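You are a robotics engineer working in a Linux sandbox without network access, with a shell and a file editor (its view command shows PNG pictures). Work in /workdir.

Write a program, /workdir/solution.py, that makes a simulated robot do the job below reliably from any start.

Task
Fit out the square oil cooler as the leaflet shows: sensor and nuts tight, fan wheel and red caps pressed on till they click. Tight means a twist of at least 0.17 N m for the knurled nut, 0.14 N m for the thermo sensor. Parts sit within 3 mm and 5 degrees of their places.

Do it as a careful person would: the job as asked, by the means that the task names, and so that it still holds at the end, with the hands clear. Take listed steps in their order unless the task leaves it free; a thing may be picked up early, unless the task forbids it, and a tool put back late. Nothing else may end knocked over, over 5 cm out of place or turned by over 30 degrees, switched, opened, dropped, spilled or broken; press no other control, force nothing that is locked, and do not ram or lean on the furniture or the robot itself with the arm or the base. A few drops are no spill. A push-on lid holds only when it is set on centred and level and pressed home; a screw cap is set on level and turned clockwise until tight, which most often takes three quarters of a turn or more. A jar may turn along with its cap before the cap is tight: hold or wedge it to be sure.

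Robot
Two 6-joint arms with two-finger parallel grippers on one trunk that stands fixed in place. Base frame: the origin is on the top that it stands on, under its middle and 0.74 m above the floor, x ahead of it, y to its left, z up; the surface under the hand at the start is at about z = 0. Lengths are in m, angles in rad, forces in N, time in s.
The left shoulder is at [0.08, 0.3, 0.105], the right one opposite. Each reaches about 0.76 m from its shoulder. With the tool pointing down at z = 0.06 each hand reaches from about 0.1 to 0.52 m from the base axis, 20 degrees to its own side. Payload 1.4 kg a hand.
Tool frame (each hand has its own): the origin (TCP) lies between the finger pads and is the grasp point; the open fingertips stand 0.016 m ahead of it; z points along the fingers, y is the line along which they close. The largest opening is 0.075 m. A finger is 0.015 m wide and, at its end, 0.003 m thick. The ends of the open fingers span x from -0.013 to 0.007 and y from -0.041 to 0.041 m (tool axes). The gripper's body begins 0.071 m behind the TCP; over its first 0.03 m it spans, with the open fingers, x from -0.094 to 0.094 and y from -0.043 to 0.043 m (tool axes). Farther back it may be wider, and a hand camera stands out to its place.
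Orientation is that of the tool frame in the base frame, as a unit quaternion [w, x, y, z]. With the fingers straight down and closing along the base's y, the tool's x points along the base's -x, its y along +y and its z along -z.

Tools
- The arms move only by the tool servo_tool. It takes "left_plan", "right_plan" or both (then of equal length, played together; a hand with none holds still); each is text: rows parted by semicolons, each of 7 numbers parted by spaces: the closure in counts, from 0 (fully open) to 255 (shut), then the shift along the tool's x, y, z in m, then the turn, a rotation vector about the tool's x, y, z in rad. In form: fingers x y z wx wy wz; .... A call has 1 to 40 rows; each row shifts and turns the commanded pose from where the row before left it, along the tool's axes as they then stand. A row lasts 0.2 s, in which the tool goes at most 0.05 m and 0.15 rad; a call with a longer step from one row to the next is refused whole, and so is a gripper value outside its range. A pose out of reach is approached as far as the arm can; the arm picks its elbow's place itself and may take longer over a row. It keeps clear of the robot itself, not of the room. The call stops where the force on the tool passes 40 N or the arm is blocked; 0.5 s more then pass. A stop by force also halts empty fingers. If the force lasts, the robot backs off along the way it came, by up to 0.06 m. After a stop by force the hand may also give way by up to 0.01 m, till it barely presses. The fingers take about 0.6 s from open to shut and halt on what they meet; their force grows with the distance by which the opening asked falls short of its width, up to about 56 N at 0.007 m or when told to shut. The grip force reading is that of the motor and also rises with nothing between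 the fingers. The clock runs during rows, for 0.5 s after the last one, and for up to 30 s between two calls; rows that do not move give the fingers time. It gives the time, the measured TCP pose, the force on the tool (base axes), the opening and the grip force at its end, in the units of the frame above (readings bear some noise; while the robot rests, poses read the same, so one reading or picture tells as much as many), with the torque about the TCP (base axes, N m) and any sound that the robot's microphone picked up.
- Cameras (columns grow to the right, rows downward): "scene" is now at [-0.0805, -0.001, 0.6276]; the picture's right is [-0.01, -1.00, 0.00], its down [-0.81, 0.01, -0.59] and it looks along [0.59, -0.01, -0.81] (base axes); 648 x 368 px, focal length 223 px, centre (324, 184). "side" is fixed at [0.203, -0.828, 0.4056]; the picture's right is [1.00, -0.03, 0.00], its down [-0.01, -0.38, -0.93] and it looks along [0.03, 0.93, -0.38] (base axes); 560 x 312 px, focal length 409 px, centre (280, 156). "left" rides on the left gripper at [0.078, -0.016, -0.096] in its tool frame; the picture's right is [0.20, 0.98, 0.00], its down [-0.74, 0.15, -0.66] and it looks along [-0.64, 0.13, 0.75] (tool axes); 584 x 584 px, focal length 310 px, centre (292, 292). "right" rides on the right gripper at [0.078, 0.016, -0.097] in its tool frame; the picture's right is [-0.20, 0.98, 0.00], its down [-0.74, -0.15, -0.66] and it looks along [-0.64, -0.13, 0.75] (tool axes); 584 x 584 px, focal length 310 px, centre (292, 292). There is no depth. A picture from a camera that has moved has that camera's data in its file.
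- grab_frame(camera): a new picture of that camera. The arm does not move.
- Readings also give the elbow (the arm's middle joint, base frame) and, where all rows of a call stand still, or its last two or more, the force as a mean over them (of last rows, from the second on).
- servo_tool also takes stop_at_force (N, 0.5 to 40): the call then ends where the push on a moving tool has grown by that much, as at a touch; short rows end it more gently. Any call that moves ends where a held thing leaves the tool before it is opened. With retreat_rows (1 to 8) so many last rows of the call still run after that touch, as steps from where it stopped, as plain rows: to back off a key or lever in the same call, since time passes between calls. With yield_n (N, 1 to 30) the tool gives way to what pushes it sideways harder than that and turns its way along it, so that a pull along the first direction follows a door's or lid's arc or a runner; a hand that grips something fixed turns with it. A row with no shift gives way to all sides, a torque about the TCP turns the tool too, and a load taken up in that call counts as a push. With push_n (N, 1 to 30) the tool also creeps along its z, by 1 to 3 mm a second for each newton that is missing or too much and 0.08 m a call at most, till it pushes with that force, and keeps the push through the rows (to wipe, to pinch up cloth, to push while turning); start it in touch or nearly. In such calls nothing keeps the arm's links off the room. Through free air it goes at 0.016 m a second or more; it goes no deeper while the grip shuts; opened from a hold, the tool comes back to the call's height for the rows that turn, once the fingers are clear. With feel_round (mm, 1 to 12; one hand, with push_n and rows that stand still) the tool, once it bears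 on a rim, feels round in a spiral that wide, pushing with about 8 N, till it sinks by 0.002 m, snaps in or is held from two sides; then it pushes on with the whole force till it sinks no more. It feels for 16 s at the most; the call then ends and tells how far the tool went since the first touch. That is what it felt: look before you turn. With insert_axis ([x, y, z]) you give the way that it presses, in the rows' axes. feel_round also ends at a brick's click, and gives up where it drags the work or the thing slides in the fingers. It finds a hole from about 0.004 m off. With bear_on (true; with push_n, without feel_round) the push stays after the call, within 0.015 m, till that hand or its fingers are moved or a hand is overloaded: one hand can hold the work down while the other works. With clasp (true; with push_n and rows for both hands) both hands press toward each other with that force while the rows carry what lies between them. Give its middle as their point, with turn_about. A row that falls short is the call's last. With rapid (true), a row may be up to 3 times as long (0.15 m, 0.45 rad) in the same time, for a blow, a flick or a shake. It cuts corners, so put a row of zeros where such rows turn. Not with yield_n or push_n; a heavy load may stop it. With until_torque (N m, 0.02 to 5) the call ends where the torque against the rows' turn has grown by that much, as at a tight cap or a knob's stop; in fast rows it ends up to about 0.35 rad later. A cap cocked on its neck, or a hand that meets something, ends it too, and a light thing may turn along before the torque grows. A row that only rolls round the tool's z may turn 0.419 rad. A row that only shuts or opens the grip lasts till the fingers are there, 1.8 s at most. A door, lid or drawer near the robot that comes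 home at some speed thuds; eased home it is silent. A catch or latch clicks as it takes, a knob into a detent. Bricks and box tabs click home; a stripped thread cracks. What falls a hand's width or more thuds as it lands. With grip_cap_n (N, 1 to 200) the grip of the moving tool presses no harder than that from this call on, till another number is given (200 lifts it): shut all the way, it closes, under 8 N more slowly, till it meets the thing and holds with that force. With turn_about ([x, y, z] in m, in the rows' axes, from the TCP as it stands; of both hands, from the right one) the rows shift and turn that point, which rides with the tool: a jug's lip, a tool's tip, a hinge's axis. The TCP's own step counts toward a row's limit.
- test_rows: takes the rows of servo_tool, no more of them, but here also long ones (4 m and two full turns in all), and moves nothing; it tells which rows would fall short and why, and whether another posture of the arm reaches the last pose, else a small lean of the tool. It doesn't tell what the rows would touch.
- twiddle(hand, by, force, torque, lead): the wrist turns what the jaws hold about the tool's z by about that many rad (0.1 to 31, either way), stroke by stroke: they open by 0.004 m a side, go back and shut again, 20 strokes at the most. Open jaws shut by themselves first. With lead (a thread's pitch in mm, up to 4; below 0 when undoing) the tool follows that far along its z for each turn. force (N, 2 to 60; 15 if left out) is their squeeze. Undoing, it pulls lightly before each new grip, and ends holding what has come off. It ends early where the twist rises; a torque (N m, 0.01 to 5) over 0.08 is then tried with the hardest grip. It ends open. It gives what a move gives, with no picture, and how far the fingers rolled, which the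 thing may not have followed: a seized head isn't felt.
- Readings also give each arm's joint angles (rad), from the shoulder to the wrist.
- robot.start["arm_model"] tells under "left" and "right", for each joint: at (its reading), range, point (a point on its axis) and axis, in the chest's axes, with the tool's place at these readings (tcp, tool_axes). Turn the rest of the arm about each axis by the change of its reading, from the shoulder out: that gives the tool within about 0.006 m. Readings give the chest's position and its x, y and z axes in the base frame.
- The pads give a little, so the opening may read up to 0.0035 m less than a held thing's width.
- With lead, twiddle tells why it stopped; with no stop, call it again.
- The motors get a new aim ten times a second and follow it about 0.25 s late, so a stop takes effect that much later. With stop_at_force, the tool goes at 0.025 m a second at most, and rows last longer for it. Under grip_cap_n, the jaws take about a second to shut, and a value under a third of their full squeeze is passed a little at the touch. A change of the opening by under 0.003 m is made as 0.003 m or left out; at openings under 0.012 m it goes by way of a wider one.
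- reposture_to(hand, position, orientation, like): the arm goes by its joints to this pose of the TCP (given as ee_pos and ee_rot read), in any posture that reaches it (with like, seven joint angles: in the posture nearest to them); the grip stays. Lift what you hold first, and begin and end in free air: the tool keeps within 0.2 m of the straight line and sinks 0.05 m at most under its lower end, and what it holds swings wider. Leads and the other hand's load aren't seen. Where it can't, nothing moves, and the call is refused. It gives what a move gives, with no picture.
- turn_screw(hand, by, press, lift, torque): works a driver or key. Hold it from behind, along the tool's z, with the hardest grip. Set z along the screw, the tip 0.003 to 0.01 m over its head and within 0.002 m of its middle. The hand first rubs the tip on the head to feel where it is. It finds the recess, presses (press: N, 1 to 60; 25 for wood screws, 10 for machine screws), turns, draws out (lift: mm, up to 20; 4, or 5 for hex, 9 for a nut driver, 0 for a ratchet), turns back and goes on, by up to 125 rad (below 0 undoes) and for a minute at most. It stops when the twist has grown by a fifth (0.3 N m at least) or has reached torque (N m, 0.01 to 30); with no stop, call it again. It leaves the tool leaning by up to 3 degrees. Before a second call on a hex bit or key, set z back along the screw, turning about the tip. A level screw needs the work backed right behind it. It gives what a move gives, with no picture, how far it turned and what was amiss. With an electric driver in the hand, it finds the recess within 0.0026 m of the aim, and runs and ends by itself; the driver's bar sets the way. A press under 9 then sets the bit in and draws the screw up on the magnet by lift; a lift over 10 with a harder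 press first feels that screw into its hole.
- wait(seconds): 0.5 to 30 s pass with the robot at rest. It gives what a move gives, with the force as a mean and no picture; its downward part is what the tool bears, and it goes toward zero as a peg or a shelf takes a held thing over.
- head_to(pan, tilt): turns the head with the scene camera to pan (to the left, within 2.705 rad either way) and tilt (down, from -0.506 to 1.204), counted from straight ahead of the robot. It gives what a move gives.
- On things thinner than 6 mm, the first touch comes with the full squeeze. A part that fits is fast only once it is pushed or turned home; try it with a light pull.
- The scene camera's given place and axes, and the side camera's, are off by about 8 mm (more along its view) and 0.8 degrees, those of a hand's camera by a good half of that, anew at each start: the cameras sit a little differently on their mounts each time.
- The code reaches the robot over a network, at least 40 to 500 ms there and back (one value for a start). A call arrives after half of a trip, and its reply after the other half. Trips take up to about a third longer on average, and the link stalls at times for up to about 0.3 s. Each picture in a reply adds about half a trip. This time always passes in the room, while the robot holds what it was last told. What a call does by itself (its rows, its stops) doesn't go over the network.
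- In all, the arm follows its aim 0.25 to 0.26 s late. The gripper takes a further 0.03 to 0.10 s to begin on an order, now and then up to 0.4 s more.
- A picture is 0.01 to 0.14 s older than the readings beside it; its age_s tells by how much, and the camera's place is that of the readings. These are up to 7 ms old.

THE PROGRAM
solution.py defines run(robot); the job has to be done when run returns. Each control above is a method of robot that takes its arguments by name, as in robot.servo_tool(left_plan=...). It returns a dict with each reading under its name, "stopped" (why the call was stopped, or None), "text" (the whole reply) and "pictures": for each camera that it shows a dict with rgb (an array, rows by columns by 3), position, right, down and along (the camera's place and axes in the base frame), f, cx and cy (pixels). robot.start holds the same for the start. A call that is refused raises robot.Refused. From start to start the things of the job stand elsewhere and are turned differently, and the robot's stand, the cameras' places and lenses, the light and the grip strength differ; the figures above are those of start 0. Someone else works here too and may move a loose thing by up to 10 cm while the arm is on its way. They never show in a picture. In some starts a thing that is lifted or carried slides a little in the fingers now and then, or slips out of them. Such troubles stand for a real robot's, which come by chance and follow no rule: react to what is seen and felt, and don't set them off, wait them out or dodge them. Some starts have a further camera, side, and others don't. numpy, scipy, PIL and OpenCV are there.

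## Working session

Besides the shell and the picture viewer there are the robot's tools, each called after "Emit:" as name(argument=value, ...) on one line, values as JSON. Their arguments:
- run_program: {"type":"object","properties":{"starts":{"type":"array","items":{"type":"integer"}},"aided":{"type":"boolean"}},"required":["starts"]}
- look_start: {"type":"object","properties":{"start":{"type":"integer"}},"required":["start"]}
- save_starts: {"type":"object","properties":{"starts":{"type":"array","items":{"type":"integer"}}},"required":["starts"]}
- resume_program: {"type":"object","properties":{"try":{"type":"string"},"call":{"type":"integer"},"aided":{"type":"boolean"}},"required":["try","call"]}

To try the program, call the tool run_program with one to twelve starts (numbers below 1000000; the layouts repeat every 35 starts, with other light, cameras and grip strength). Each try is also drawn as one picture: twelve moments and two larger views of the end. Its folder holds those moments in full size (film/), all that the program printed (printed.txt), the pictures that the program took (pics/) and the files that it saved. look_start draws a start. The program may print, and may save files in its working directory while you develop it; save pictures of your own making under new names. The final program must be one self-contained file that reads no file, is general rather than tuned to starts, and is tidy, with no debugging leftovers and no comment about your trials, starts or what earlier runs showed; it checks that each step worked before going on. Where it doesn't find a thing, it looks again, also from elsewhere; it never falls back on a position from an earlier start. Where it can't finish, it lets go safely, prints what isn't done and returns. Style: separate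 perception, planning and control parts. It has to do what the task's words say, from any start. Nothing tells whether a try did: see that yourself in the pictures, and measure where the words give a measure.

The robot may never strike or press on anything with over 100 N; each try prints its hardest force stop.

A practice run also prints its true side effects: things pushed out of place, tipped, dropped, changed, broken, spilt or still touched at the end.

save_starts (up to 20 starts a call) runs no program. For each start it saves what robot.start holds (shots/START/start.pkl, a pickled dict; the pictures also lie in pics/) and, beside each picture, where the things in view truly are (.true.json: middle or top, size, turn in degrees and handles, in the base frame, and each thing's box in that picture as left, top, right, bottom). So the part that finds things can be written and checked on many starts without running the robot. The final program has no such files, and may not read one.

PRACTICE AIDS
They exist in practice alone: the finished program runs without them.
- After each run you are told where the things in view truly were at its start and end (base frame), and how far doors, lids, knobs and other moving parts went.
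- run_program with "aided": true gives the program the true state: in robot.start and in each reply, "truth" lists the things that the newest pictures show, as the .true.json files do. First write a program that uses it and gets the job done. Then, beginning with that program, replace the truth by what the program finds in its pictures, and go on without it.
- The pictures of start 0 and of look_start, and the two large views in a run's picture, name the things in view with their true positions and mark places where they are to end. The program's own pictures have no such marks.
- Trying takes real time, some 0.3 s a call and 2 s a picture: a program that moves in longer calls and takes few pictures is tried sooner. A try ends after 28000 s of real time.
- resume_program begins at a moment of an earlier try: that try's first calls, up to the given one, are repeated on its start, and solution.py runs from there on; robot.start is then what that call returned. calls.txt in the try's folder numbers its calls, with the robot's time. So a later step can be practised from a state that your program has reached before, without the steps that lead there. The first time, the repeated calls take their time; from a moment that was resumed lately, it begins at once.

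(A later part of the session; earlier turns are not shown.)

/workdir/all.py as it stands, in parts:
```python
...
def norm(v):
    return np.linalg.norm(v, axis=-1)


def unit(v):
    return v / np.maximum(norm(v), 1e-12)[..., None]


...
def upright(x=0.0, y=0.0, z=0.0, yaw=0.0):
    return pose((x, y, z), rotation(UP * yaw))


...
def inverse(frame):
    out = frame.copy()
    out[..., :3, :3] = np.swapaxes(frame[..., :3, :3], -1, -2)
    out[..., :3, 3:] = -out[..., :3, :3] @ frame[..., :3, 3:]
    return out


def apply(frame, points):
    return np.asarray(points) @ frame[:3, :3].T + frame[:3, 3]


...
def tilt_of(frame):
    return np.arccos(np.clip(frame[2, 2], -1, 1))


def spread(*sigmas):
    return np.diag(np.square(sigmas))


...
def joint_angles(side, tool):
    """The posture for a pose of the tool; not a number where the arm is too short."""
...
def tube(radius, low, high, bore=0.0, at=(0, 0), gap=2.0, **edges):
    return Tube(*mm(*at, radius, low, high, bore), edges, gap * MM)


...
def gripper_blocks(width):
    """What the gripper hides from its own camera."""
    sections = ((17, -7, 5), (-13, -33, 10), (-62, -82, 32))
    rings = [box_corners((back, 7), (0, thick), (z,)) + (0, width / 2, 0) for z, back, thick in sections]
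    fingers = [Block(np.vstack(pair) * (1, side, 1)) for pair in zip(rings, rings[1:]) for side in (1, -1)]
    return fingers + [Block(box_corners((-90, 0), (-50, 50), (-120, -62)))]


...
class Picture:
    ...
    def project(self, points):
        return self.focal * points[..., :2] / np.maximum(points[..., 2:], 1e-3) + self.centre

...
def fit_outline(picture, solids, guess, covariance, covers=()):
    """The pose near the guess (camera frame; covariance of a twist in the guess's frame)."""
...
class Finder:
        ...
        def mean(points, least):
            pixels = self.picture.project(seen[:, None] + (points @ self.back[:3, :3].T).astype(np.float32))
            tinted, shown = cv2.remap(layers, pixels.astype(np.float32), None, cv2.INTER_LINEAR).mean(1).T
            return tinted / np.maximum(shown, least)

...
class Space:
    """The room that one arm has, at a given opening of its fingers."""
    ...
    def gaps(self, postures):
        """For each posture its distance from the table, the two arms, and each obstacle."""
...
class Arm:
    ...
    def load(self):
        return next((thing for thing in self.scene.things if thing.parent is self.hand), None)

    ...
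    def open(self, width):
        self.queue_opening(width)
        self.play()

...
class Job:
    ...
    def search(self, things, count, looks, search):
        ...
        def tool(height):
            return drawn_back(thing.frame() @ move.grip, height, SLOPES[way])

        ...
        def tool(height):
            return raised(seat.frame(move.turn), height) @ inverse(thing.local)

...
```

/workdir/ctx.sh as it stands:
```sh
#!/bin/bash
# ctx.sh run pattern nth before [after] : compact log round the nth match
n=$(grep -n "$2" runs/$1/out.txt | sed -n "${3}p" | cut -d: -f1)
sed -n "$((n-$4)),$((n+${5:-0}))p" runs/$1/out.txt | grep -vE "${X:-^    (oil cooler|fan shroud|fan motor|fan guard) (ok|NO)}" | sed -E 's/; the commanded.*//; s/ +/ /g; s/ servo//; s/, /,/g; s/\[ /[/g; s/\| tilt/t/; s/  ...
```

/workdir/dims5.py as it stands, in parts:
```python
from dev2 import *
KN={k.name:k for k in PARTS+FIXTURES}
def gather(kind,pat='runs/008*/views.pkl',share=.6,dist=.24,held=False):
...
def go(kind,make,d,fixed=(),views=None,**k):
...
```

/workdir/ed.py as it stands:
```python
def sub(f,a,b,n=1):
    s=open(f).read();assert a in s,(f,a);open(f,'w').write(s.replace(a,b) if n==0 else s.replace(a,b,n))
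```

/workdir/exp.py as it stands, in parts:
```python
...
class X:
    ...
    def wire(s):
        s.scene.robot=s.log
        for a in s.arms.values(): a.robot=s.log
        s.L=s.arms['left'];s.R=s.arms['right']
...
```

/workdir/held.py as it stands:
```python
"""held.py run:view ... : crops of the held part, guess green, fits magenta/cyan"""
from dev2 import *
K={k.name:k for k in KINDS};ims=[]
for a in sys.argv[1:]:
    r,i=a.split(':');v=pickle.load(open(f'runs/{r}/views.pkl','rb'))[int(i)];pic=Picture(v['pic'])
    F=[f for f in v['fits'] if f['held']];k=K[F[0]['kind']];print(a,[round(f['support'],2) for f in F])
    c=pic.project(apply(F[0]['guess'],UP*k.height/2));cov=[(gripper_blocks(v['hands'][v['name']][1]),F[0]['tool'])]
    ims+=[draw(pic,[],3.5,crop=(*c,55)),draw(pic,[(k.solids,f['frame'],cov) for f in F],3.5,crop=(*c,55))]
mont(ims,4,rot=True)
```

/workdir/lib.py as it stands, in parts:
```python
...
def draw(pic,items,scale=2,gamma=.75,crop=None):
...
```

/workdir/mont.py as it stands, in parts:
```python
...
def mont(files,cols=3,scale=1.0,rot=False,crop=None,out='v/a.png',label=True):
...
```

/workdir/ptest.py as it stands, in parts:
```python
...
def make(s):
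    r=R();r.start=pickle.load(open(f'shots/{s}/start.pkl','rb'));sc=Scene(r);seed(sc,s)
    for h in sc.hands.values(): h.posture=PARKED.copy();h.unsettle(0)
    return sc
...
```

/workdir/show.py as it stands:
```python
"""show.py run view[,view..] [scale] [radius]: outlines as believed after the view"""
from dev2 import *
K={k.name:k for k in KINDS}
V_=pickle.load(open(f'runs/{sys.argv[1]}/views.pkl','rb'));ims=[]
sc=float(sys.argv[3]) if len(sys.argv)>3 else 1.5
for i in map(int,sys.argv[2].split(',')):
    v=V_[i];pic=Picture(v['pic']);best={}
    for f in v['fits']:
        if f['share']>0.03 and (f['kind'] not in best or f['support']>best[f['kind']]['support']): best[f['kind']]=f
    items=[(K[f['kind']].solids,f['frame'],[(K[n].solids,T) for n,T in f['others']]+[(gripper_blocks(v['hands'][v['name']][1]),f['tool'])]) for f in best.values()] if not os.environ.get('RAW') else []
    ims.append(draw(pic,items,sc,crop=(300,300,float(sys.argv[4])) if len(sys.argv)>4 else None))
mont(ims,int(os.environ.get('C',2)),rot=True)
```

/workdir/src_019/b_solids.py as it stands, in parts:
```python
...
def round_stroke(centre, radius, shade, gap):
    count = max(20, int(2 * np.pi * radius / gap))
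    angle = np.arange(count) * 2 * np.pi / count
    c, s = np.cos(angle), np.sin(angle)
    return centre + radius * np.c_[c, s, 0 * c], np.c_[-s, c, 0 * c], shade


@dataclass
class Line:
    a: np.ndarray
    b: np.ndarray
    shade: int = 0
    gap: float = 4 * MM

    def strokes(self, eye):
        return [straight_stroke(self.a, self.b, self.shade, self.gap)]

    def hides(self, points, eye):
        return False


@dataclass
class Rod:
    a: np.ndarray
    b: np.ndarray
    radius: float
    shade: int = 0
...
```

```bash
cd /workdir && python3 - <<'E'
from ed import sub
sub('src/b_solids.py','''@dataclass
class Tube:''','''@dataclass
class Hoop:
    """A level ring of round wire."""
    radius: float
    height: float
    wire: float
    gap: float = 5 * MM

    def strokes(self, eye):
        points, tangents, _ = round_stroke(UP * self.height, self.radius, 0, self.gap)
        side = unit(np.cross(tangents, eye - points)) * self.wire
        return [(points + side, tangents, 0), (points - side, -tangents, 0)]

    def hides(self, points, eye):
        return False


@dataclass
class Tube:''')
sub('dims5.py','PARTS+FIXTURES','KINDS')
E
cat > dims6.py <<'E'
from dims5 import *
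def pick(kind,pat,cond,every=1):
    out=[]
    for f in sorted(glob.glob(pat)):
        for i,r in enumerate(pickle.load(open(f,'rb'))):
            F=[t for t in r['fits'] if t['kind']==kind.name]
            if not F or r['name']=='scene': continue
            t=max(F,key=lambda t:t['support'])
            if cond(t,r):
                cov=[(gripper_blocks(r['hands'][r['name']][1]),t['tool'])]+[(KN[k].solids,F) for k,F in t['others'] if KN[k] in PARTS and norm(F[:3,3])<norm(t['guess'][:3,3])+KN[k].radius]
                out.append(dict(raw=r['pic'],guess=t['frame'],cov=spread(*[1.5*MM]*3,1*DEG,1*DEG,1*DEG),covers=cov,src=(f,i),t=t,z=(r['cam']@t['frame'])[2,3]))
    out=out[::every]
    for v in out: v['pic']=Picture(v['raw'])
    return out
def guard2(d,v=None):
    out=[tube(d['r'],d['z0'],d['z1'],t=0,s=-1,f=-1)]
    out+=[Hoop(*mm(d[k],d['z'],d['w'])) for k in'abcde']
    for corner in CORNERS:
        spoke=upright(yaw=np.arctan2(corner[1],corner[0]))
        out+=[tube(d['er'],d['e0'],d['ez'],d['eb'],corner,t=0,h=0,f=0),Rod(*apply(spoke,mm((20,0,d['sz']),(94,0,d['sz']))),d['sr']*MM)]
    return out
if __name__=='__main__':
    W=pick(GUARD,'runs/019*/views.pkl',lambda t,r:t['share']>.45 and t['support']>.4 and norm(t['frame'][:3,3])<.26,9)
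    print(len(W),np.array([v['t']['support'] for v in W]))
    I=go(GUARD,guard2,dict(r=18.6,z0=0,z1=17,z=2.5,w=1,a=29,b=39,c=49,d=59,e=69,er=7.4,e0=.3,ez=4.1,eb=3.8,sz=2.8,sr=1.1),fixed=('e0',),views=W)
    mont(I,2,1.6)
E
time python3 dims6.py
```

```text
18 [0.65 0.56 0.64 0.64 0.63 0.6  0.56 0.5  0.54 0.56 0.56 0.46 0.48 0.58 0.48 0.59 0.57 0.52]
r=18.61, z0=-0.40, z1=16.54, z=2.38, w=1.04, a=29.02, b=38.98, c=48.92, d=58.88, e=68.88, er=7.79, ez=3.89, eb=3.81, sz=3.13, sr=1.02
[0.01 0.06 0.05 0.04 0.01 0.02 0.02 0.02 0.02 0.02 0.01 0.04 0.02 0.04 0.01]
0:0.55/0.0 1:0.78/-0.1 2:0.63/-0.1 3:0.63/0.1 4:0.66/-0.1 5:0.68/-0.0 6:0.65/-0.1 7:0.65/-0.1 8:0.68/-0.1 9:0.69/-0.1 10:0.67/-0.1 11:0.71/-0.1 12:0.51/-0.0 13:0.68/-0.0 14:0.51/-0.0 15:0.65/0.0 16:0.61/0.0 17:0.64/-0.0 18:0.58/0.1 19:0.55/0.1 20:0.66/0.1 21:0.63/-0.1 22:0.67/0.2 23:0.57/0.3 24:0.46/0.2 25:0.53/-0.0 26:0.58/-0.1 27:0.42/-0.1 28:0.55/-0.2 29:0.49/0.1 30:0.68/0.0 31:0.48/-0.1 32:0.57/-0.1 33:0.59/-0.1
fan guard [0.5  0.73 0.53 0.73 0.7  0.69 0.66 0.64 0.5  0.69 0.72 0.49 0.61 0.68 0.59 0.7  0.63 0.67]
real	0m15.783s
user	0m20.005s
sys	0m0.532s
```

View /workdir/v/a.png

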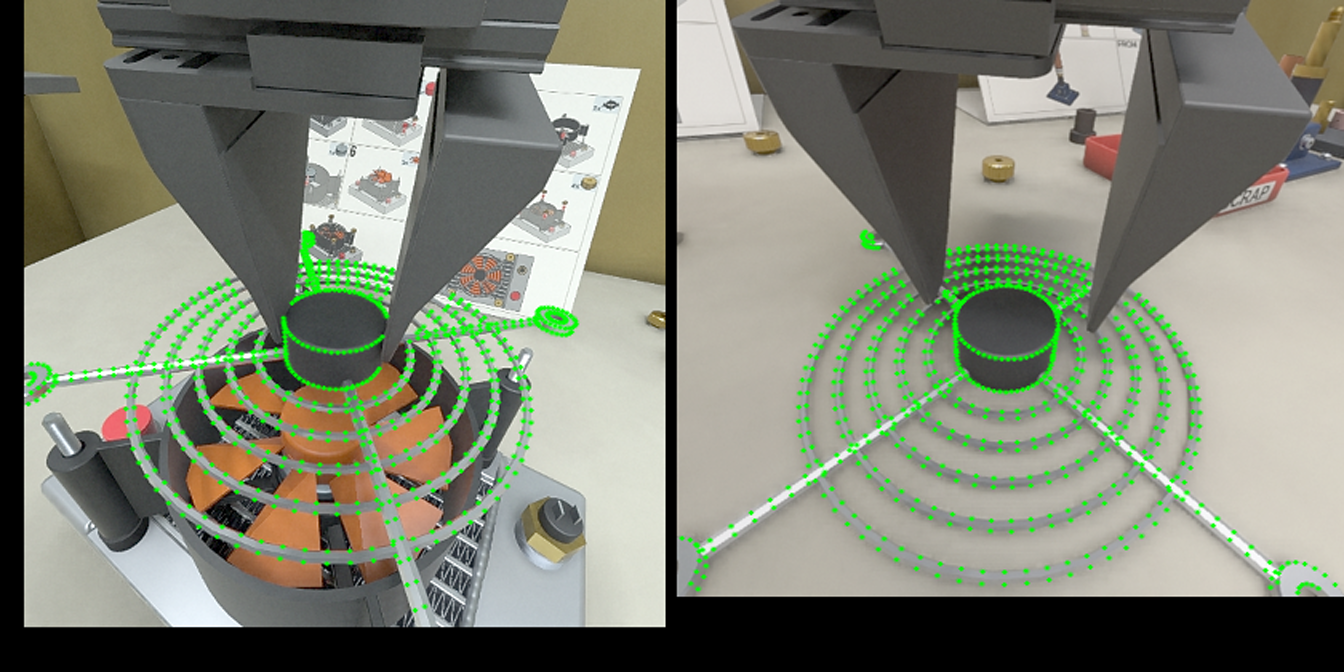

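```bash
cd /workdir && cat > dims7.py <<'E'
from dims6 import *
@dataclass
class Hoop2:
    radius: float; height: float; a: float; b: float; gap: float=5*MM
    def strokes(self,eye):
        p,t,_=round_stroke(UP*self.height,self.radius,0,self.gap);s=unit(np.cross(t,eye-p))
        s=s*(norm(s[:,:2])*self.a+np.abs(s[:,2])*self.b)[:,None]
        return [(p+s,t,0),(p-s,-t,0)]
    def hides(self,p,e): return False
def guard3(d,v=None):
    o=guard2(d);o[1:6]=[Hoop2(*mm(d[k],d['z'],d['w'],d['h'])) for k in'abcde'];return o
if __name__=='__main__':
    D=dict(r=18.6,z0=0,z1=17,z=2.5,w=1,a=29,b=39,c=49,d=59,e=69,er=7.8,e0=.3,ez=3.9,eb=3.8,sz=2.8,sr=1.1)
    for name,c in (('on',lambda z:.1<z<.125),('bench',lambda z:z<.01)):
        W=pick(GUARD,'runs/019*/views.pkl',lambda t,r:t['share']>.45 and t['support']>.4 and norm(t['frame'][:3,3])<.26 and c((r['cam']@t['frame'])[2,3]));W=W[::max(1,len(W)//22)]
        print(name,len(W),np.mean([v['t']['support'] for v in W]))
        go(GUARD,guard2,D,fixed=('e0',),views=W);print(np.mean([v['fit'].support for v in W]))
        go(GUARD,guard3,dict(D,w=.8,h=.8),fixed=('e0',),views=W);print(np.mean([v['fit'].support for v in W]))
E
time python3 dims7.py | cut -c1-330; RAW=1 python3 show.py 019_start27 88,123 3.2 110
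```

```text
on 23 0.5325231608676968
r=18.61, z0=-2.93, z1=16.47, z=2.29, w=1.12, a=28.97, b=38.90, c=48.87, d=58.84, e=68.87, er=7.93, ez=3.37, eb=3.40, sz=3.24, sr=1.07
[0.01 0.06 0.05 0.04 0.01 0.02 0.02 0.02 0.02 0.02 0.02 0.04 0.03 0.04 0.01]
0:0.57/-0.1 1:0.75/-0.1 2:0.62/-0.1 3:0.29/-0.0 4:0.76/-0.0 5:0.75/-0.0 6:0.76/-0.1 7:0.76/-0.1 8:0.79/-0.1 9:0.81/-0.1 10:0.80/-0.1 11:0.84/-0.1 12:0.63/0.0 13:0.76/0.1 14:0.55/-0.0 15:0.46/-0.1 16:0.67/-0.0 17:0.65/-0.1 18:0.46/0.0 19:0.61/-0.1 20:0.48/-0.0 21:0.67/-0.1 22:0.67/0.2 23:0.51/0.4 24:0.52/-0.1 25:0.43/-0.1 26:0.59
fan guard [0.62 0.74 0.71 0.69 0.7  0.71 0.72 0.63 0.65 0.72 0.64 0.67 0.72 0.72 0.71 0.63 0.72 0.72 0.62 0.73 0.74 0.66 0.72]
0.6907509717175813
r=18.62, z0=-3.22, z1=16.47, z=2.31, w=0.88, a=28.96, b=38.89, c=48.87, d=58.85, e=68.87, er=7.93, ez=3.38, eb=3.42, sz=3.32, sr=1.04, h=0.78
[0.01 0.06 0.05 0.04 0.01 0.02 0.02 0.02 0.02 0.02 0.02 0.04 0.03 0.04 0.01 0.01]
0:0.59/-0.1 1:0.74/-0.1 2:0.62/-0.1 3:0.30/0.0 4:0.78/-0.0 5:0.75/-0.0 6:0.78/-0.1 7:0.77/-0.1 8:0.81/-0.1 9:0.82/-0.1 10:0.82/-0.0 11:0.85/-0.1 12:0.63/0.0 13:0.77/0.1 14:0.55/-0.1 15:0.46/-0.1 16:0.68/-0.0 17:0.65/-0.1 18:0.49/0.0 19:0.61/-0.1 20:0.48/0.0 21:0.61/-0.1 22:0.72/0.2 23:0.54/0.3 24:0.54/-0.1 25:0.42/-0.1 26:0.59/0
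fan guard [0.64 0.73 0.74 0.75 0.71 0.65 0.72 0.74 0.71 0.74 0.69 0.74 0.64 0.75 0.74 0.72 0.67 0.73 0.67 0.72 0.63 0.7  0.63]
0.702078672972209
bench 24 0.5723469336459416
r=18.55, z0=-3.02, z1=13.59, z=-0.01, w=0.56, a=28.75, b=38.74, c=48.74, d=58.73, e=68.72, er=7.53, ez=1.17, eb=3.84, sz=0.08, sr=0.95
[0.01 0.05 0.04 0.03 0.   0.02 0.01 0.01 0.01 0.01 0.01 0.03 0.01 0.03 0.01]
0:0.52/0.2 1:0.73/-0.3 2:0.64/-0.0 3:0.79/-0.0 4:0.33/-0.1 5:0.63/0.1 6:0.34/-0.0 7:0.58/0.1 8:0.39/-0.2 9:0.58/-0.0 10:0.42/-0.2 11:0.56/-0.1 12:0.44/-0.0 13:0.52/-0.0 14:0.48/0.0 15:0.83/0.0 16:0.52/-0.0 17:0.69/0.0 18:0.67/-0.0 19:0.61/0.1 20:0.83/0.1 21:0.50/0.1 22:0.69/-0.1 23:0.60/0.2 24:0.62/0.1 25:0.62/0.0 26:0.54/-0.1 2
fan guard [0.63 0.58 0.68 0.65 0.57 0.58 0.57 0.55 0.59 0.54 0.5  0.63 0.59 0.52 0.47 0.52 0.5  0.65 0.63 0.65 0.57 0.54 0.62 0.58]
0.5802060587023748
r=18.55, z0=-3.07, z1=13.55, z=-0.06, w=0.84, a=28.73, b=38.68, c=48.69, d=58.70, e=68.74, er=7.52, ez=1.16, eb=3.84, sz=0.08, sr=0.95, h=-0.68
[0.01 0.05 0.04 0.03 0.01 0.01 0.01 0.01 0.01 0.01 0.01 0.03 0.01 0.03 0.01 0.02]
0:0.51/0.2 1:0.74/-0.3 2:0.63/-0.0 3:0.80/-0.0 4:0.40/0.0 5:0.59/0.0 6:0.47/0.0 7:0.60/-0.0 8:0.48/0.0 9:0.58/-0.0 10:0.49/0.0 11:0.56/-0.0 12:0.49/-0.0 13:0.56/0.0 14:0.49/0.0 15:0.83/0.0 16:0.50/-0.0 17:0.69/0.0 18:0.68/-0.0 19:0.59/0.1 20:0.82/0.1 21:0.50/0.1 22:0.67/-0.1 23:0.57/0.3 24:0.60/0.2 25:0.60/0.0 26:0.52/-0.1 27:0.
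fan guard [0.61 0.64 0.54 0.62 0.66 0.66 0.58 0.65 0.6  0.6  0.5  0.56 0.54 0.64 0.59 0.67 0.59 0.62 0.55 0.54 0.61 0.61 0.62 0.67]
0.6026342010938802
real	1m17.073s
user	1m41.057s
sys	0m1.039s
```

View /workdir/v/a.png

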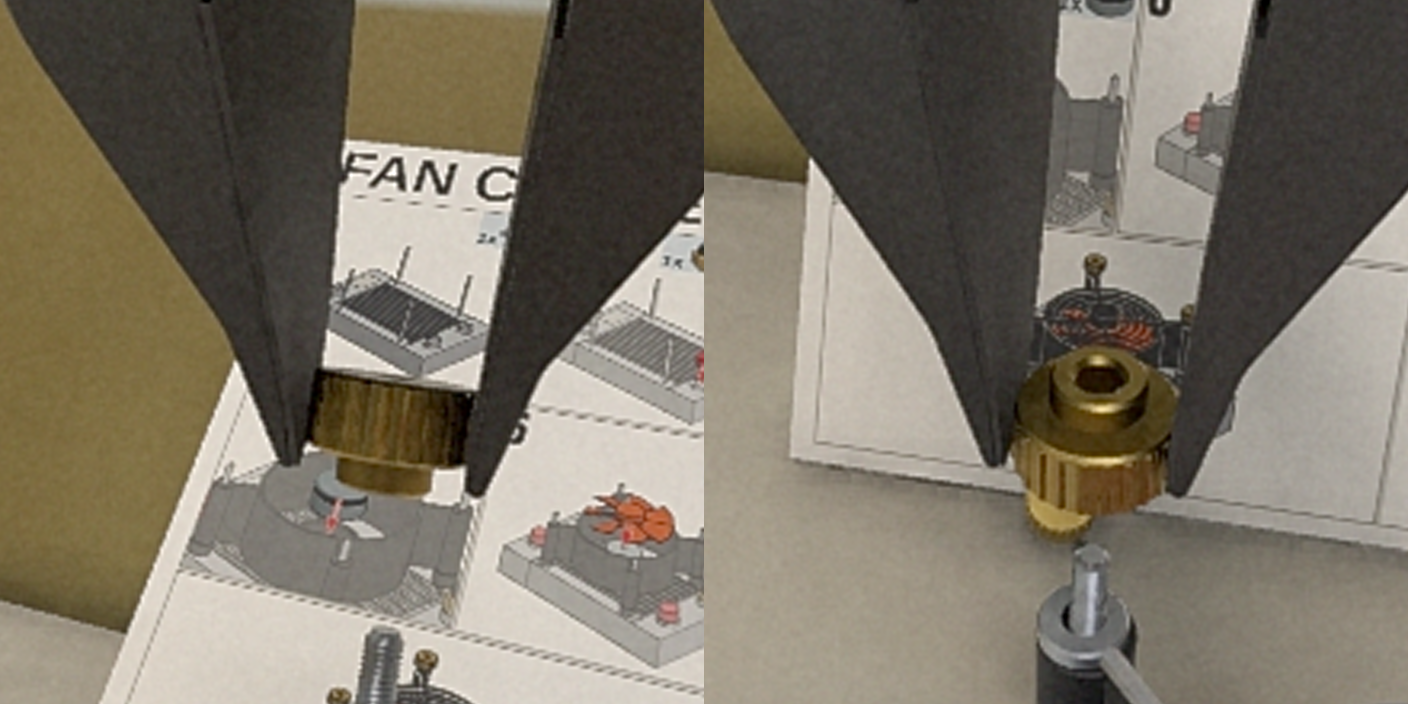

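```bash
cd /workdir && cat > dims8.py <<'E'
from dims7 import *
D=dict(r=18.6,z0=0,z1=16.7,z=2.5,w=.88,h=.78,a=28.9,b=38.9,c=48.9,d=58.9,e=68.9,er=7.75,e0=.4,ez=3.8,eb=3.65,sz=3.3,sr=1.0)
def g4(d):
    o=guard2(d);o[1:6]=[tube(d[k]+.87,1.7,3.25,d[k]-.87,gap=6,t=0,h=0,f=0,i=0) for k in'abcde'];return o
M={'old':GUARD.solids,'round':guard2(dict(D,w=1.05)),'box':guard3(D),'tube':g4(D)}
for name,c in (('on',lambda z:.1<z<.125),('bench',lambda z:z<.01),('held',lambda z:z>.13)):
    W=pick(GUARD,'runs/019*/views.pkl',lambda t,r:t['share']>.15 and t['support']>.35 and norm(t['frame'][:3,3])<.3 and c((r['cam']@t['frame'])[2,3]));W=W[::max(1,len(W)//45)]
    for n,S in M.items():
        t=time.time();F=[fit_outline(v['pic'],S,v['guess'],v['cov'],v['covers']) for v in W]
        print(name,len(W),n,np.percentile([f.support for f in F],[0,10,50]),'dz',np.mean([(inverse(v['guess'])@f.frame)[2,3]/MM for v,f in zip(W,F)]).round(2),'t %.2f'%((time.time()-t)/len(W)))
for held in (True,False):
    W=pick(NUT,'runs/019*/views.pkl',lambda t,r:t['share']>.6 and t['support']>.62 and norm(t['frame'][:3,3])<.17 and t['held']==held);W=W[::max(1,len(W)//50)]
    go(NUT,nut,dict(r=12.1,z0=5.6,z1=15.7,b=3.05,s=7),views=W)
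E
time python3 dims8.py | cut -c1-330
```

```text
on 53 old [0.46 0.51 0.56] dz -0.08 t 0.14
on 53 round [0.55 0.58 0.64] dz -0.36 t 0.13
on 53 box [0.57 0.61 0.65] dz -0.42 t 0.13
on 53 tube [0.47 0.52 0.61] dz -0.27 t 0.16
bench 39 old [0.45 0.49 0.58] dz 0.0 t 0.13
bench 39 round [0.44 0.47 0.52] dz -0.05 t 0.12
bench 39 box [0.43 0.47 0.51] dz -0.1 t 0.13
bench 39 tube [0.48 0.5  0.55] dz -0.06 t 0.15
held 18 old [0.43 0.45 0.49] dz 0.0 t 0.19
held 18 round [0.58 0.59 0.63] dz -0.24 t 0.19
held 18 box [0.58 0.59 0.62] dz -0.22 t 0.19
held 18 tube [0.52 0.54 0.57] dz -0.13 t 0.22
r=11.63, z0=4.83, z1=15.50, b=3.15, s=6.78
[0.03 0.03 0.03 0.02 0.03]
0:0.76/0.1 1:0.84/-0.1 2:0.57/-0.1 3:0.56/-0.1 4:0.74/-0.0 5:0.80/-0.2 6:0.71/-0.1 7:0.82/0.0
knurled nut [0.77 0.87 0.76 0.88 0.78 0.84 0.83 0.73 0.83 0.87 0.83 0.87 0.74 0.75 0.84 0.81 0.65 0.86 0.84 0.85 0.84 0.84 0.85 0.9  0.75 0.77 0.7  0.75 0.86 0.86 0.86 0.86 0.86 0.76 0.67 0.66 0.63
 0.66 0.75 0.74 0.85 0.85 0.81 0.84 0.82 0.8  0.85 0.79 0.89 0.62]
r=12.17, z0=5.02, z1=15.21, b=3.15, s=6.66
[0.02 0.05 0.05 0.01 0.05]
0:0.60/0.2 1:0.86/0.0 2:0.79/-0.3 3:0.78/-0.3 4:0.78/0.1 5:0.22/-0.0 6:0.53/-0.4 7:0.65/-0.1
knurled nut [0.71 0.79 0.78 0.77 0.75 0.68 0.73 0.74 0.78 0.73 0.79 0.77 0.68 0.76 0.75 0.64 0.71 0.77 0.74 0.67 0.73 0.68 0.64 0.69 0.65 0.66 0.7  0.65 0.7  0.7  0.73 0.7  0.71 0.76 0.67 0.74 0.74
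 0.74 0.65 0.73 0.74 0.72 0.72 0.77 0.79 0.77 0.66 0.64 0.75 0.69 0.78 0.76 0.68 0.72 0.71 0.68 0.69 0.68 0.77 0.76 0.71 0.75 0.72 0.69]
real	1m32.486s
user	2m26.760s
sys	0m3.161s
```

```bash
cd /workdir && cat > rstat.py <<'E'
"""believed offsets at release, (ahead, left)"""
from dev2 import *
R={}
for run in sorted(glob.glob(f'runs/{sys.argv[1]}*')):
    V_=pickle.load(open(run+'/views.pkl','rb'))
    for l in open(run+'/out.txt'):
        m=re.search(r'pic \w+ view (\d+)',l)
        if m: v=V_[int(m[1])]
        if l.startswith('TAKE'): kind=l.split()[2]
        if l.startswith('PLAN'): relay='RELAY' in l
        if l.startswith('RELEASE') and not relay and kind not in('motor','wheel'):
            o=np.array(re.findall(r'-?[\d.]+',l)[:3],float);C=dict(v['things'])['oil cooler'];tool=v['hands'][v['name']][2];a=unit(-tool[:2,0]);d=(C[:3,:3]@o)[:2]
            if norm(d)<2.6: R.setdefault(kind,[]).append((180-tilt_of(tool)/DEG,d@a,a[0]*d[1]-a[1]*d[0],o[2]))
for k,v in R.items():
    v=np.array(v)
    for s in (v[:,0]<19,v[:,0]>=19):
        if s.any(): print(k,s.sum(),v[s].mean(0),v[s].std(0))
E
python3 rstat.py 019
```

```text
sensor 7 [ 2.58 -0.18 -0.21  4.19] [2.64 0.38 0.49 0.46]
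sensor 4 [35.34  0.75  0.03  4.28] [11.16  0.58  0.31  0.4 ]
cap 20 [3.15 0.31 0.19 0.7 ] [4.14 0.42 0.57 1.07]
cap 2 [20.04  0.84  0.14  0.5 ] [0.55 0.09 0.27 0.  ]
spacer 24 [12.96 -0.01 -0.22 11.45] [3.1  0.63 0.47 1.57]
spacer 22 [31.73 -0.02  0.24 15.25] [9.36 0.95 0.52 9.09]
shroud 3 [14.91 -0.    0.13  1.2 ] [0.23 0.43 0.32 0.42]
shroud 6 [20.83  0.18 -0.38  0.9 ] [1.94 0.76 0.44 0.34]
guard 6 [12.21 -0.23  0.21  1.12] [3.64 0.62 0.48 0.48]
guard 3 [21.11  0.04  0.09  2.67] [2.25 0.73 0.51 1.9 ]
nut 18 [13.17 -0.07 -0.39  6.32] [2.79 0.91 0.58 0.77]
nut 15 [31.08 -0.5  -0.19  7.11] [9.95 0.72 0.69 2.27]
```

```bash
cd /workdir && cat runs/019*/printed.txt | grep Trying | sort | uniq -c | sort -rn; ./ctx.sh 019_start7 "did not get hold" 1 15 0;./ctx.sh 019_start7 "did not get hold" 2 15 0; grep -l "did not get hold" runs/019*/printed.txt;  grep -l "needs another" runs/019*/printed.txt
```

```text
     13 Trying again: the knurled nut is not where it was.
     10 Trying again: the knurled nut is not home.
      8 Trying again: the rubber spacer is not where it was.
      7 Trying again: the rubber spacer is not home.
      6 Trying again: the knurled nut is not to be found.
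      5 Trying again: the rubber spacer is not to be found.
      5 Trying again: the fingers did not get hold of the rubber spacer.
      4 Trying again: the fingers did not get hold of the thermo sensor.
      3 Trying again: there is no way to move the thermo sensor.
      3 Trying again: the fingers did not get hold of the knurled nut.
      2 Trying again: the thermo sensor needs another grip.
      2 Trying again: the thermo sensor does not go on.
      2 Trying again: the knurled nut slipped out of the fingers.
      2 Trying again: the knurled nut does not go on.
      1 Trying again: there is no free way for the arm.
      1 Trying again: the thermo sensor is not where it was.
      1 Trying again: the rubber spacer needs another grip.
      1 Trying again: the port cap is not where it was.
      1 Trying again: the port cap does not click.
      1 Trying again: the fan wheel slipped out of the fingers.
      1 Trying again: the fan wheel is not where it was.
      1 Trying again: the fan guard is not where it was.
#17 r 3 p [611.9 7.9 57.4] F [-3.9,-3.9,-2.2] w 39.0 0.0 
#18 view 5 thermo sensor ok 0.67 1.00 sur 3.7 d[3.7 5. 12.9] (614.3 14.9 -0.0 t -0.0 -0.0 yaw -14.0) true [616. 13.] z[0. 35.] tilt 0
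 knurled nut ok 0.64 1.00 sur 1.9 d[0.3 0.5 -0.1] (600.0 -40.9 0.0 t 0.0 -0.0 yaw -0.1) true [604. -42.] z[0. 16.] tilt 0
#19 r 2 p [616. 12. 59.8] F [1.5,1.0,1.0] w 39.0 0.1  lag [-0. -0.7 3.3]
#20 view 6 thermo sensor ok 0.66 1.00 sur 3.9 d[-6.8 -5. -7.3] (607.8 12.2 -0.0 t -0.0 -0.0 yaw -14.8) true [616. 13.] z[0. 35.] tilt 0
 knurled nut ok 0.62 1.00 sur 1.9 d[-3. -1.5 -1.5] (599.3 -41.1 0.0 t 0.0 -0.0 yaw -0.1) true [604. -42.] z[0. 16.] tilt 0
#21 r 8 p [610.5 11.5 27.7] F [2.3,1.1,1.4] w 39.0 0.0  lag [-0.2 1.3 6.7]
#22 r 2 p [611. 11.9 25. ] F [0.4,0.4,1.0] w 39.0 0.0  lag [0.2 1.6 7.4]
#23 r 1 p [611.4 11.8 23.8] F [0.7,-0.3,1.6] w 39.0 0.1 
#24 r 5 p [610.5 10.6 58. ] F [-7.0,-3.8,-2.5] w 39.0 0.0 
PRINT Trying again: the fingers did not get hold of the thermo sensor.
#27 r 3 p [611.3 10.3 59.9] F [-4.4,-3.7,-1.2] w 39.0 0.1 
#28 view 7 thermo sensor ok 0.65 1.00 sur 0.7 d[1. -1.2 -0.7] (611.7 14.2 -0.0 t -0.0 -0.0 yaw -14.7) true [616. 13.] z[0. 35.] tilt 0
 knurled nut ok 0.61 1.00 sur 2.2 d[-0.7 0.3 0. ] (599.2 -41.2 0.0 t 0.0 -0.0 yaw -0.1) true [604. -42.] z[0. 16.] tilt 0
#29 r 3 p [612.1 8.5 47. ] F [3.8,2.1,0.4] w 39.0 0.1  lag [0.2 -0.4 0.8]
#30 view 8 thermo sensor ok 0.63 1.00 sur 0.8 d[1.2 -2.2 -0.8] (611.9 13.7 -0.0 t -0.0 -0.0 yaw -14.8) true [616. 13.] z[0. 35.] tilt 0
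 knurled nut ok 0.64 1.00 sur 1.5 d[-1. -0. 0.2] (598.9 -41.2 0.0 t 0.0 -0.0 yaw -0.1) true [604. -42.] z[0. 16.] tilt 0
#31 r 5 p [611. 7. 24.] F [4.0,2.5,0.2] w 39.0 0.1  lag [-0.6 -0.2 2.5]
#32 r 2 p [612.2 8.4 23.6] F [-6.3,-3.7,-1.0] w 39.0 0.0  lag [0.6 0.7 5.7]
#33 r 1 p [612.3 8.5 23.7] F [-5.2,-2.0,-0.7] w 39.0 0.0 
#34 r 5 p [612. 5.6 57.8] F [0.3,0.4,-0.8] w 39.0 0.1 
PRINT Trying again: the fingers did not get hold of the thermo sensor.
runs/019_start0/printed.txt
runs/019_start14/printed.txt
runs/019_start29/printed.txt
runs/019_start7/printed.txt
runs/019_start9/printed.txt
runs/019_start29/printed.txt
runs/019_start6/printed.txt
runs/019_start7/printed.txt
```

```bash
cd /workdir && for i in 1 2 3 4 5; do X=zzz ./ctx.sh 019_start14 "not home" $i 3 0; done; RAW=1 C=3 python3 show.py 019_start14 $(grep -B3 "not home" runs/019_start14/out.txt | grep -o "view [0-9]*" | cut -d' ' -f2 | paste -sd,) 0.8
```

```text
#194 view 44 oil cooler ok 0.65 0.74 sur 0.8 d[1.3 1.1 -0.1] (254.4 114.8 0.0 t -0.0 -0.1 yaw -91.2) true [260. 121.] z[0. 138.] tilt 0
 rubber spacer NO 0.64 0.69 sur 5.8 d[0. 0. -0.] (180.8 44.3 44.9 t -0.0 -0.1 yaw -11.4) true [193. 62.] z[45. 57.] tilt 0
PRINT Trying again: the rubber spacer is not home.
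#216 view 49 oil cooler ok 0.61 0.74 sur 0.4 d[1.3 1.1 -0.3] (254.3 115.0 0.0 t -0.0 -0.0 yaw -91.3) true [260. 121.] z[0. 138.] tilt 0
 rubber spacer ok 0.60 0.83 sur 1.8 d[1.9 -0.5 8.4] (182.0 46.0 53.3 t -1.4 -1.9 yaw 58.5) true [187. 50.] z[56. 69.] tilt 3
PRINT Trying again: the rubber spacer is not home.
#252 view 56 oil cooler ok 0.77 0.46 sur 0.8 d[-1. 0.6 0. ] (255.1 117.6 0.0 t -0.0 -0.1 yaw -91.3) true [260. 121.] z[0. 138.] tilt 0
 rubber spacer ok 0.64 0.88 sur 2.3 d[-0.7 -0.4 12. ] (181.9 46.5 56.9 t 2.4 0.9 yaw 89.0) true [187. 50.] z[45. 57.] tilt 0
PRINT Trying again: the rubber spacer is not home.
#274 view 61 oil cooler ok 0.78 0.51 sur 0.6 d[-0.4 0.6 0. ] (255.5 117.5 0.0 t -0.0 -0.1 yaw -91.2) true [260. 121.] z[0. 138.] tilt 0
 rubber spacer ok 0.61 0.84 sur 2.1 d[-1.4 -0.4 11.3] (182.4 45.5 56.1 t 1.7 1.2 yaw 88.7) true [187. 49.] z[45. 57.] tilt 0
PRINT Trying again: the rubber spacer is not home.
#297 view 66 oil cooler ok 0.77 0.51 sur 0.7 d[-0.2 0.9 -0.2] (255.7 117.2 0.0 t -0.0 -0.1 yaw -91.0) true [260. 121.] z[0. 138.] tilt 0
 rubber spacer ok 0.53 0.88 sur 2.0 d[-1.2 -0.5 10.9] (182.8 45.2 55.8 t 0.7 1.1 yaw 88.7) true [188. 49.] z[45. 57.] tilt 0
PRINT Trying again: the rubber spacer is not home.
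```

View /workdir/v/a.png

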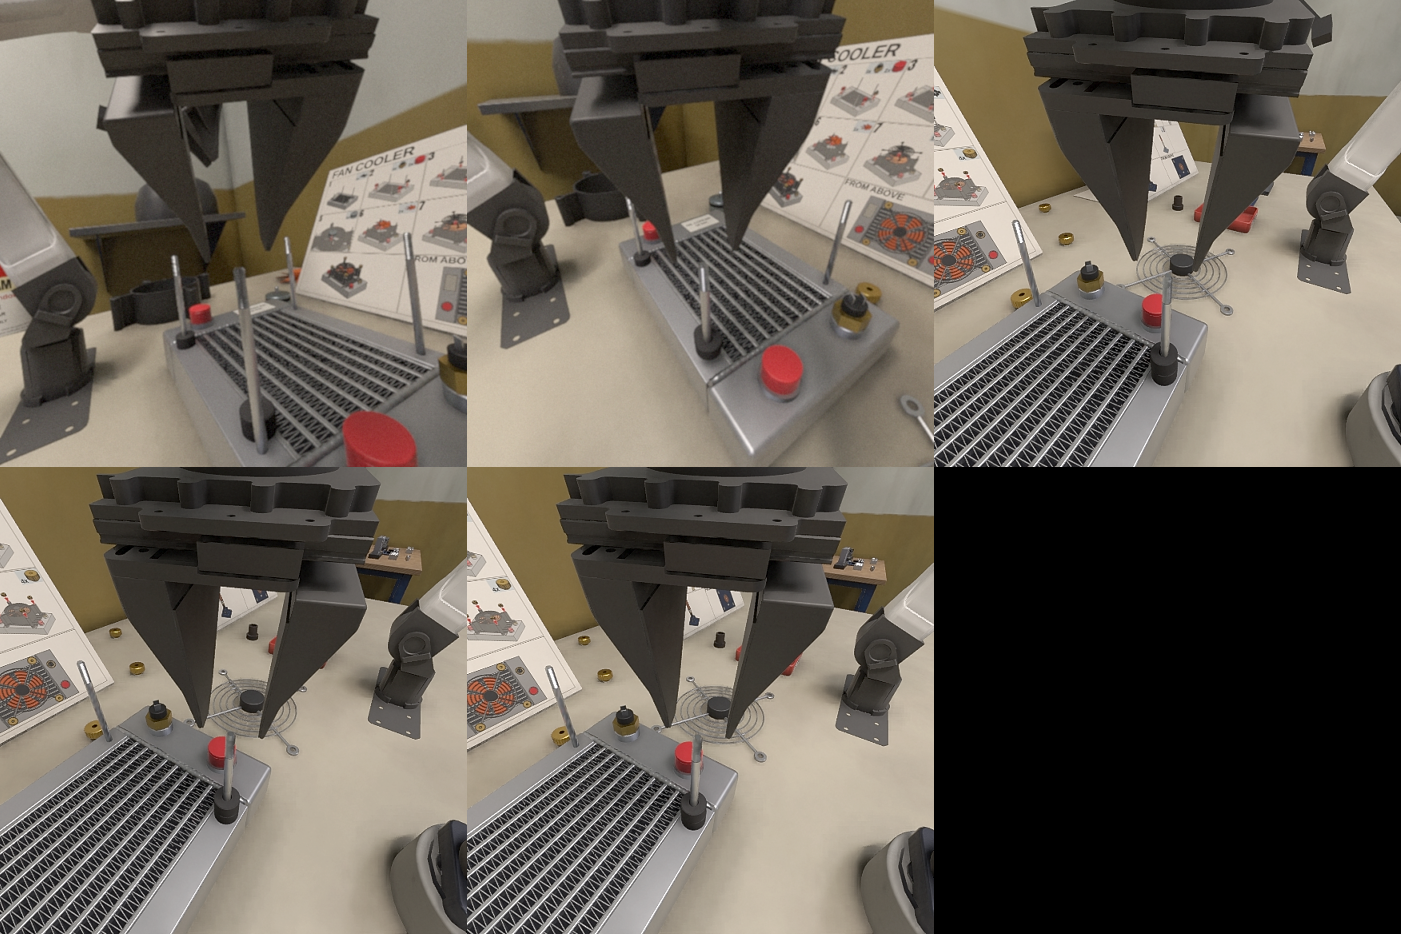

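```bash
cd /workdir && grep -h "out of reach" runs/01[5-9]*/out.txt | cut -c1-330 | head; grep -c "out of reach" runs/01[5-9]*/out.txt | grep -v ":0"; cat > /tmp/a.py <<'E'
from ptest import *
for run in sorted(glob.glob('runs/019*')):
    s=int(run.split('start')[1]);sc=make(s);C=pickle.load(open(run+'/calls.pkl','rb'));best=[]
    for n,name,k,r,aims in C:
        if name!='servo_tool': continue
        side='left' if 'left_plan' in k else 'right';h=sc.hands[side];q=joint_angles(side,aims[side])
        g=Space(sc,h,r[side+'_width']).gaps(q[None])[0]/MM
        if 'out of reach' in r['text']: print(run,n,q,g[2:10].round(),aims[side][:3,3]*1e3)
        else: best.append(g[2:10])
    print(run,np.nanmin(best,0).round())
E
cp /tmp/a.py t3.py; python3 t3.py; python3 held.py 019_start29:15 019_start29:18 019_start7:11 019_start0:8
```

```text
#103 t230 l servo 3  p [140.5 155.4  89.4] F [-0.2, 0.8, 2.5] [0.07, 0.02, 0.0] w 0.0 0.2 ["left hand out of reach, approached as far as the arm can: row 1 (row 1: the arm would meet the robot's body; short by 0.005 m and 0.017 rad)"]
#104 t231 l servo 4  p [140.5 155.4  89.3] F [-0.5, 0.3, 3.2] [0.03, 0.04, 0.0] w 0.0 0.1 ["left hand out of reach, approached as far as the arm can: row 1 (row 1: the arm would meet the robot's body; short by 0.011 m and 0.052 rad)"]
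#105 t232 l servo 5  p [140.5 155.4  89.3] F [0.1, 0.2, 3.0] [0.05, -0.01, 0.0] w 0.0 0.0 ["left hand out of reach, approached as far as the arm can: row 1 (row 1: the arm would meet the robot's body; short by 0.013 m and 0.052 rad)"]
#106 t232 l servo 6  p [140.5 155.4  89.3] F [0.1, 1.4, 2.4] [0.07, 0.01, -0.03] w 0.0 0.0 ["left hand out of reach, approached as far as the arm can: row 1 (row 1: the arm would meet the robot's body; short by 0.012 m and 0.052 rad)"]
#107 t233 l servo 7  p [140.5 155.4  89.3] F [-0.1, 0.5, 2.8] [0.07, 0.01, 0.03] w 0.0 0.0 ["left hand out of reach, approached as far as the arm can: row 1 (row 1: the arm would meet the robot's body; short by 0.012 m and 0.052 rad)"]
#108 t234 l servo 8  p [140.5 155.4  89.3] F [-0.3, 0.4, 2.6] [0.07, 0.01, -0.02] w 0.0 0.0 ["left hand out of reach, approached as far as the arm can: row 1 (row 1: the arm would meet the robot's body; short by 0.011 m and 0.052 rad)"]
#500 t1014 r servo 18  p [171.  -74.5  30.9] F [1.3, 1.8, 1.0] [-0.07, 0.03, 0.09] w 22.6 24.0 ["right hand out of reach, approached as far as the arm can: row 18 (row 18: the arm would meet the robot's body; short by 0.003 m and 0.0 rad)"]
#502 t1016 r servo 3  p [171.  -74.6  30.8] F [1.9, 1.1, 0.3] [-0.04, 0.04, 0.04] w 22.6 24.2 ["right hand out of reach, approached as far as the arm can: row 1 (row 1: the arm would meet the robot's body; short by 0.009 m and 0.017 rad)"]
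#503 t1017 r servo 5  p [170.9 -74.6  30.7] F [2.0, 2.0, 0.2] [-0.05, 0.04, 0.03] w 22.6 23.6 ["right hand out of reach, approached as far as the arm can: row 1 (row 1: the arm would meet the robot's body; short by 0.009 m and 0.017 rad)"]
#504 t1018 r servo 1  p [170.9 -74.6  30.7] F [1.7, 1.0, -0.3] [-0.03, 0.06, 0.04] w 22.6 23.6 ["right hand out of reach, approached as far as the arm can: row 1 (row 1: the arm would meet the robot's body; short by 0.005 m and 0.017 rad)"]
runs/019_start0/out.txt:6
runs/019_start7/out.txt:4
runs/019_start9/out.txt:1
runs/019_start0 103 [-1.05 -0.45  0.77  1.09 -0.05  0.14] [ 15. 105. 115. 131.   5.  60. 338. 316.] [133.62 168.27  76.72]
runs/019_start0 104 [-1.05 -0.44  0.79  1.1  -0.04  0.13] [ 11. 104. 117. 133.   3.  51. 339. 317.] [131.07 175.91  70.62]
runs/019_start0 105 [-1.05 -0.42  0.81  1.11 -0.04  0.13] [  6. 103. 118. 134.   1.  41. 337. 318.] [127.32 183.08  64.9 ]
runs/019_start0 106 [-1.05 -0.42  0.83  1.11 -0.04  0.14] [  3. 103. 119. 136.  -0.  34. 336. 319.] [124.12 189.17  60.44]
runs/019_start0 107 [-1.05 -0.41  0.84  1.12 -0.04  0.14] [ -0. 103. 119. 137.  -1.  28. 336. 320.] [121.52 194.12  57.07]
runs/019_start0 108 [-1.05 -0.4   0.85  1.12 -0.03  0.14] [ -2. 103. 120. 138.  -2.  25. 335. 321.] [119.54 197.87  54.65]
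runs/019_start0 [23. 25. 29. 45.  8. 61. 30. 70.]
runs/019_start1 [29. 83. 52. 55. 13. 85. 23. 72.]
runs/019_start11 [15. 42. 29. 48. -8. 46. 38. 64.]
runs/019_start12 [ 34.  83.  38.  79.   1.  96.  39. 116.]
runs/019_start14 [ 31.  43.  29.  44.  12.  42.  37. 128.]
runs/019_start19 [ 22.  56.  75.  78.   1.  47.  41. 159.]
runs/019_start27 [32. 45. 34. 62. 14. 82. 38. 81.]
runs/019_start29 [100.  67.  48.  72.  40. 153.  40. 110.]
runs/019_start6 [ 40.  54.  54.  65.  -2.  59.  38. 101.]
runs/019_start7 500 [ 1.14 -0.47  1.09  0.29 -0.06  0.17] [120.  89. 106. 152. 297. 262.  38.  30.] [165.2  -75.48  30.05]
runs/019_start7 502 [ 1.14 -0.42  1.14  0.21 -0.05  0.16] [116.  90. 107. 158. 298. 259.  40.  17.] [165.73 -76.99  12.68]
runs/019_start7 503 [ 1.14 -0.4   1.16  0.16 -0.06  0.16] [114.  90. 107. 161. 299. 257.  41.  11.] [165.69 -77.28   4.32]
runs/019_start7 504 [ 1.14 -0.47  1.09  0.29 -0.05  0.16] [119.  90. 107. 153. 299. 263.  37.  29.] [165.74 -76.73  29.61]
runs/019_start7 [10. 62. 71. 74.  4. 79. 36. 33.]
runs/019_start8 [32. 46. 27. 47.  1. 69. 40. 73.]
runs/019_start9 63 [-0.34  0.43 -0.06  1.23 -0.03 -0.09] [132. 225. 225. 219.  42. 167. 469. 439.] [367.29 179.9   71.89]
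runs/019_start9 [ 26. 138.  91. 113.  11.  46.  41. 127.]
019_start29:15 [0.67, 0.68]
019_start29:18 [0.72]Traceback (most recent call last):
  File "/workdir/held.py", line 6, in <module>
    F=[f for f in v['fits'] if f['held']];k=K[F[0]['kind']];print(a,[round(f['support'],2) for f in F])
                                              ~^^^
IndexError: list index out of range
```

View /workdir/v/a.png

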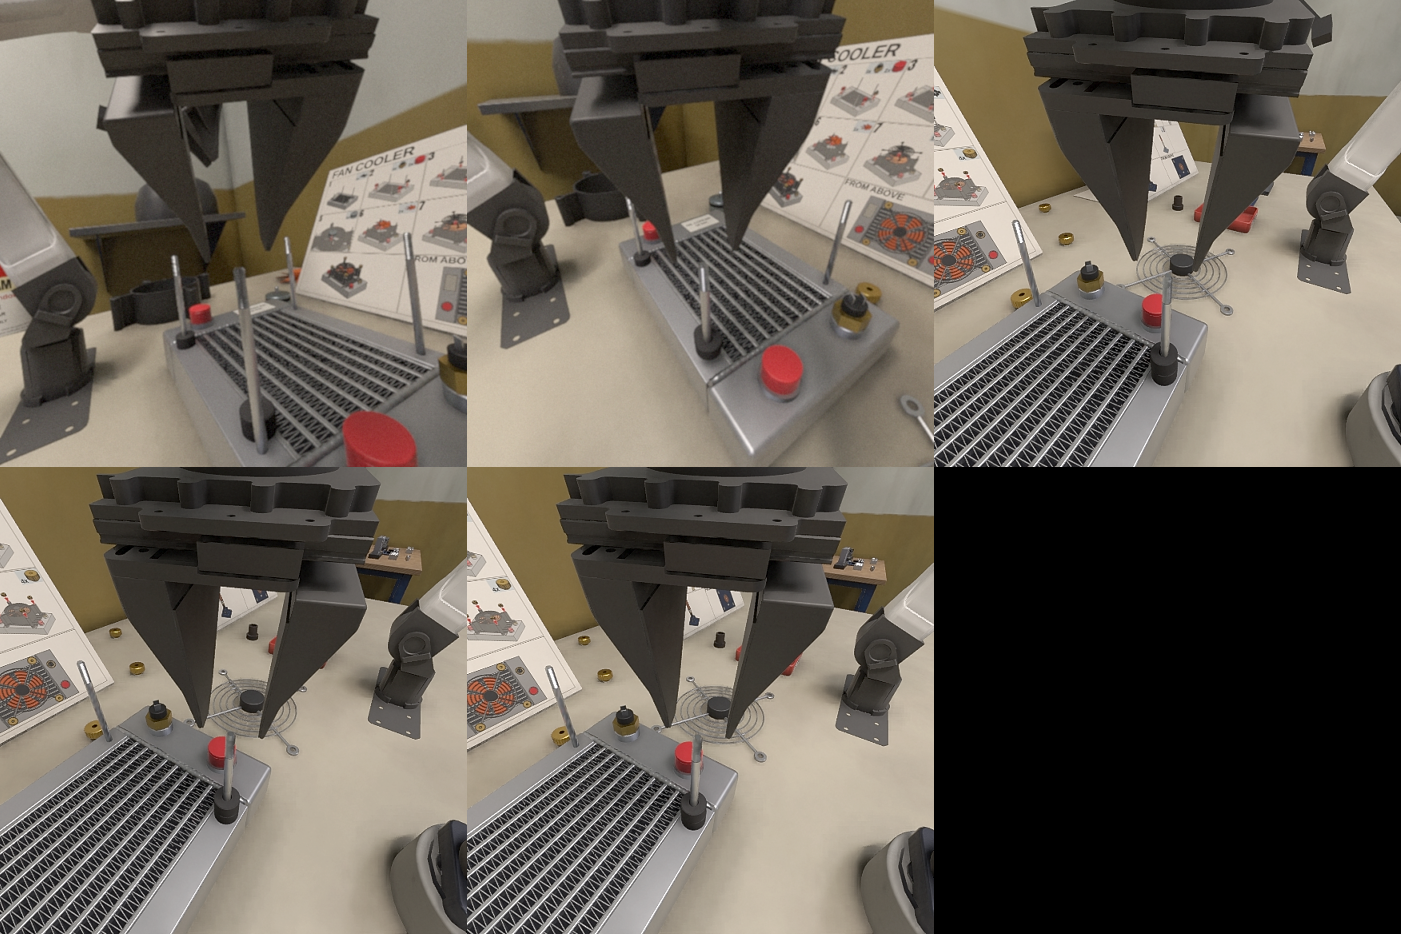

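```bash
cd /workdir && grep -h "out of reach" runs/019_start9/out.txt | cut -c1-400; cat > dims9.py <<'E'
from dims7 import *
W=pick(SENSOR,'runs/019*/views.pkl',lambda t,r:t['share']>.6 and t['support']>.55 and norm(t['frame'][:3,3])<.18)
ang=lambda v:np.arccos(unit(inverse(v['guess'])[:3,3])[2])/DEG
W.sort(key=ang);print(len(W));ims=[]
for v in W[::len(W)//7][:7]+W[-1:]:
    c=v['pic'].project(apply(v['guess'],UP*.017));print(round(ang(v)),round(v['t']['support'],2))
    ims+=[draw(v['pic'],[(SENSOR.solids,v['guess'],v['covers'])],3.6,crop=(*c,48))]
mont(ims,4,rot=True)
E
python3 dims9.py
```

```text
#63 t171 l servo 10 {'grip_cap_n': 25, 'rapid': True} p [356.8 166.6  70.3] F [-0.1, -0.5, 0.4] [-0.01, 0.06, -0.04] w 33.8 0.1 ["left hand out of reach, approached as far as the arm can: row 1 (row 1: the arm can't take that pose from this posture; short by 0.0 m and 0.07 rad)"]
95
25 0.73
29 0.76
34 0.76
38 0.71
53 0.66
63 0.63
83 0.71
83 0.67
```

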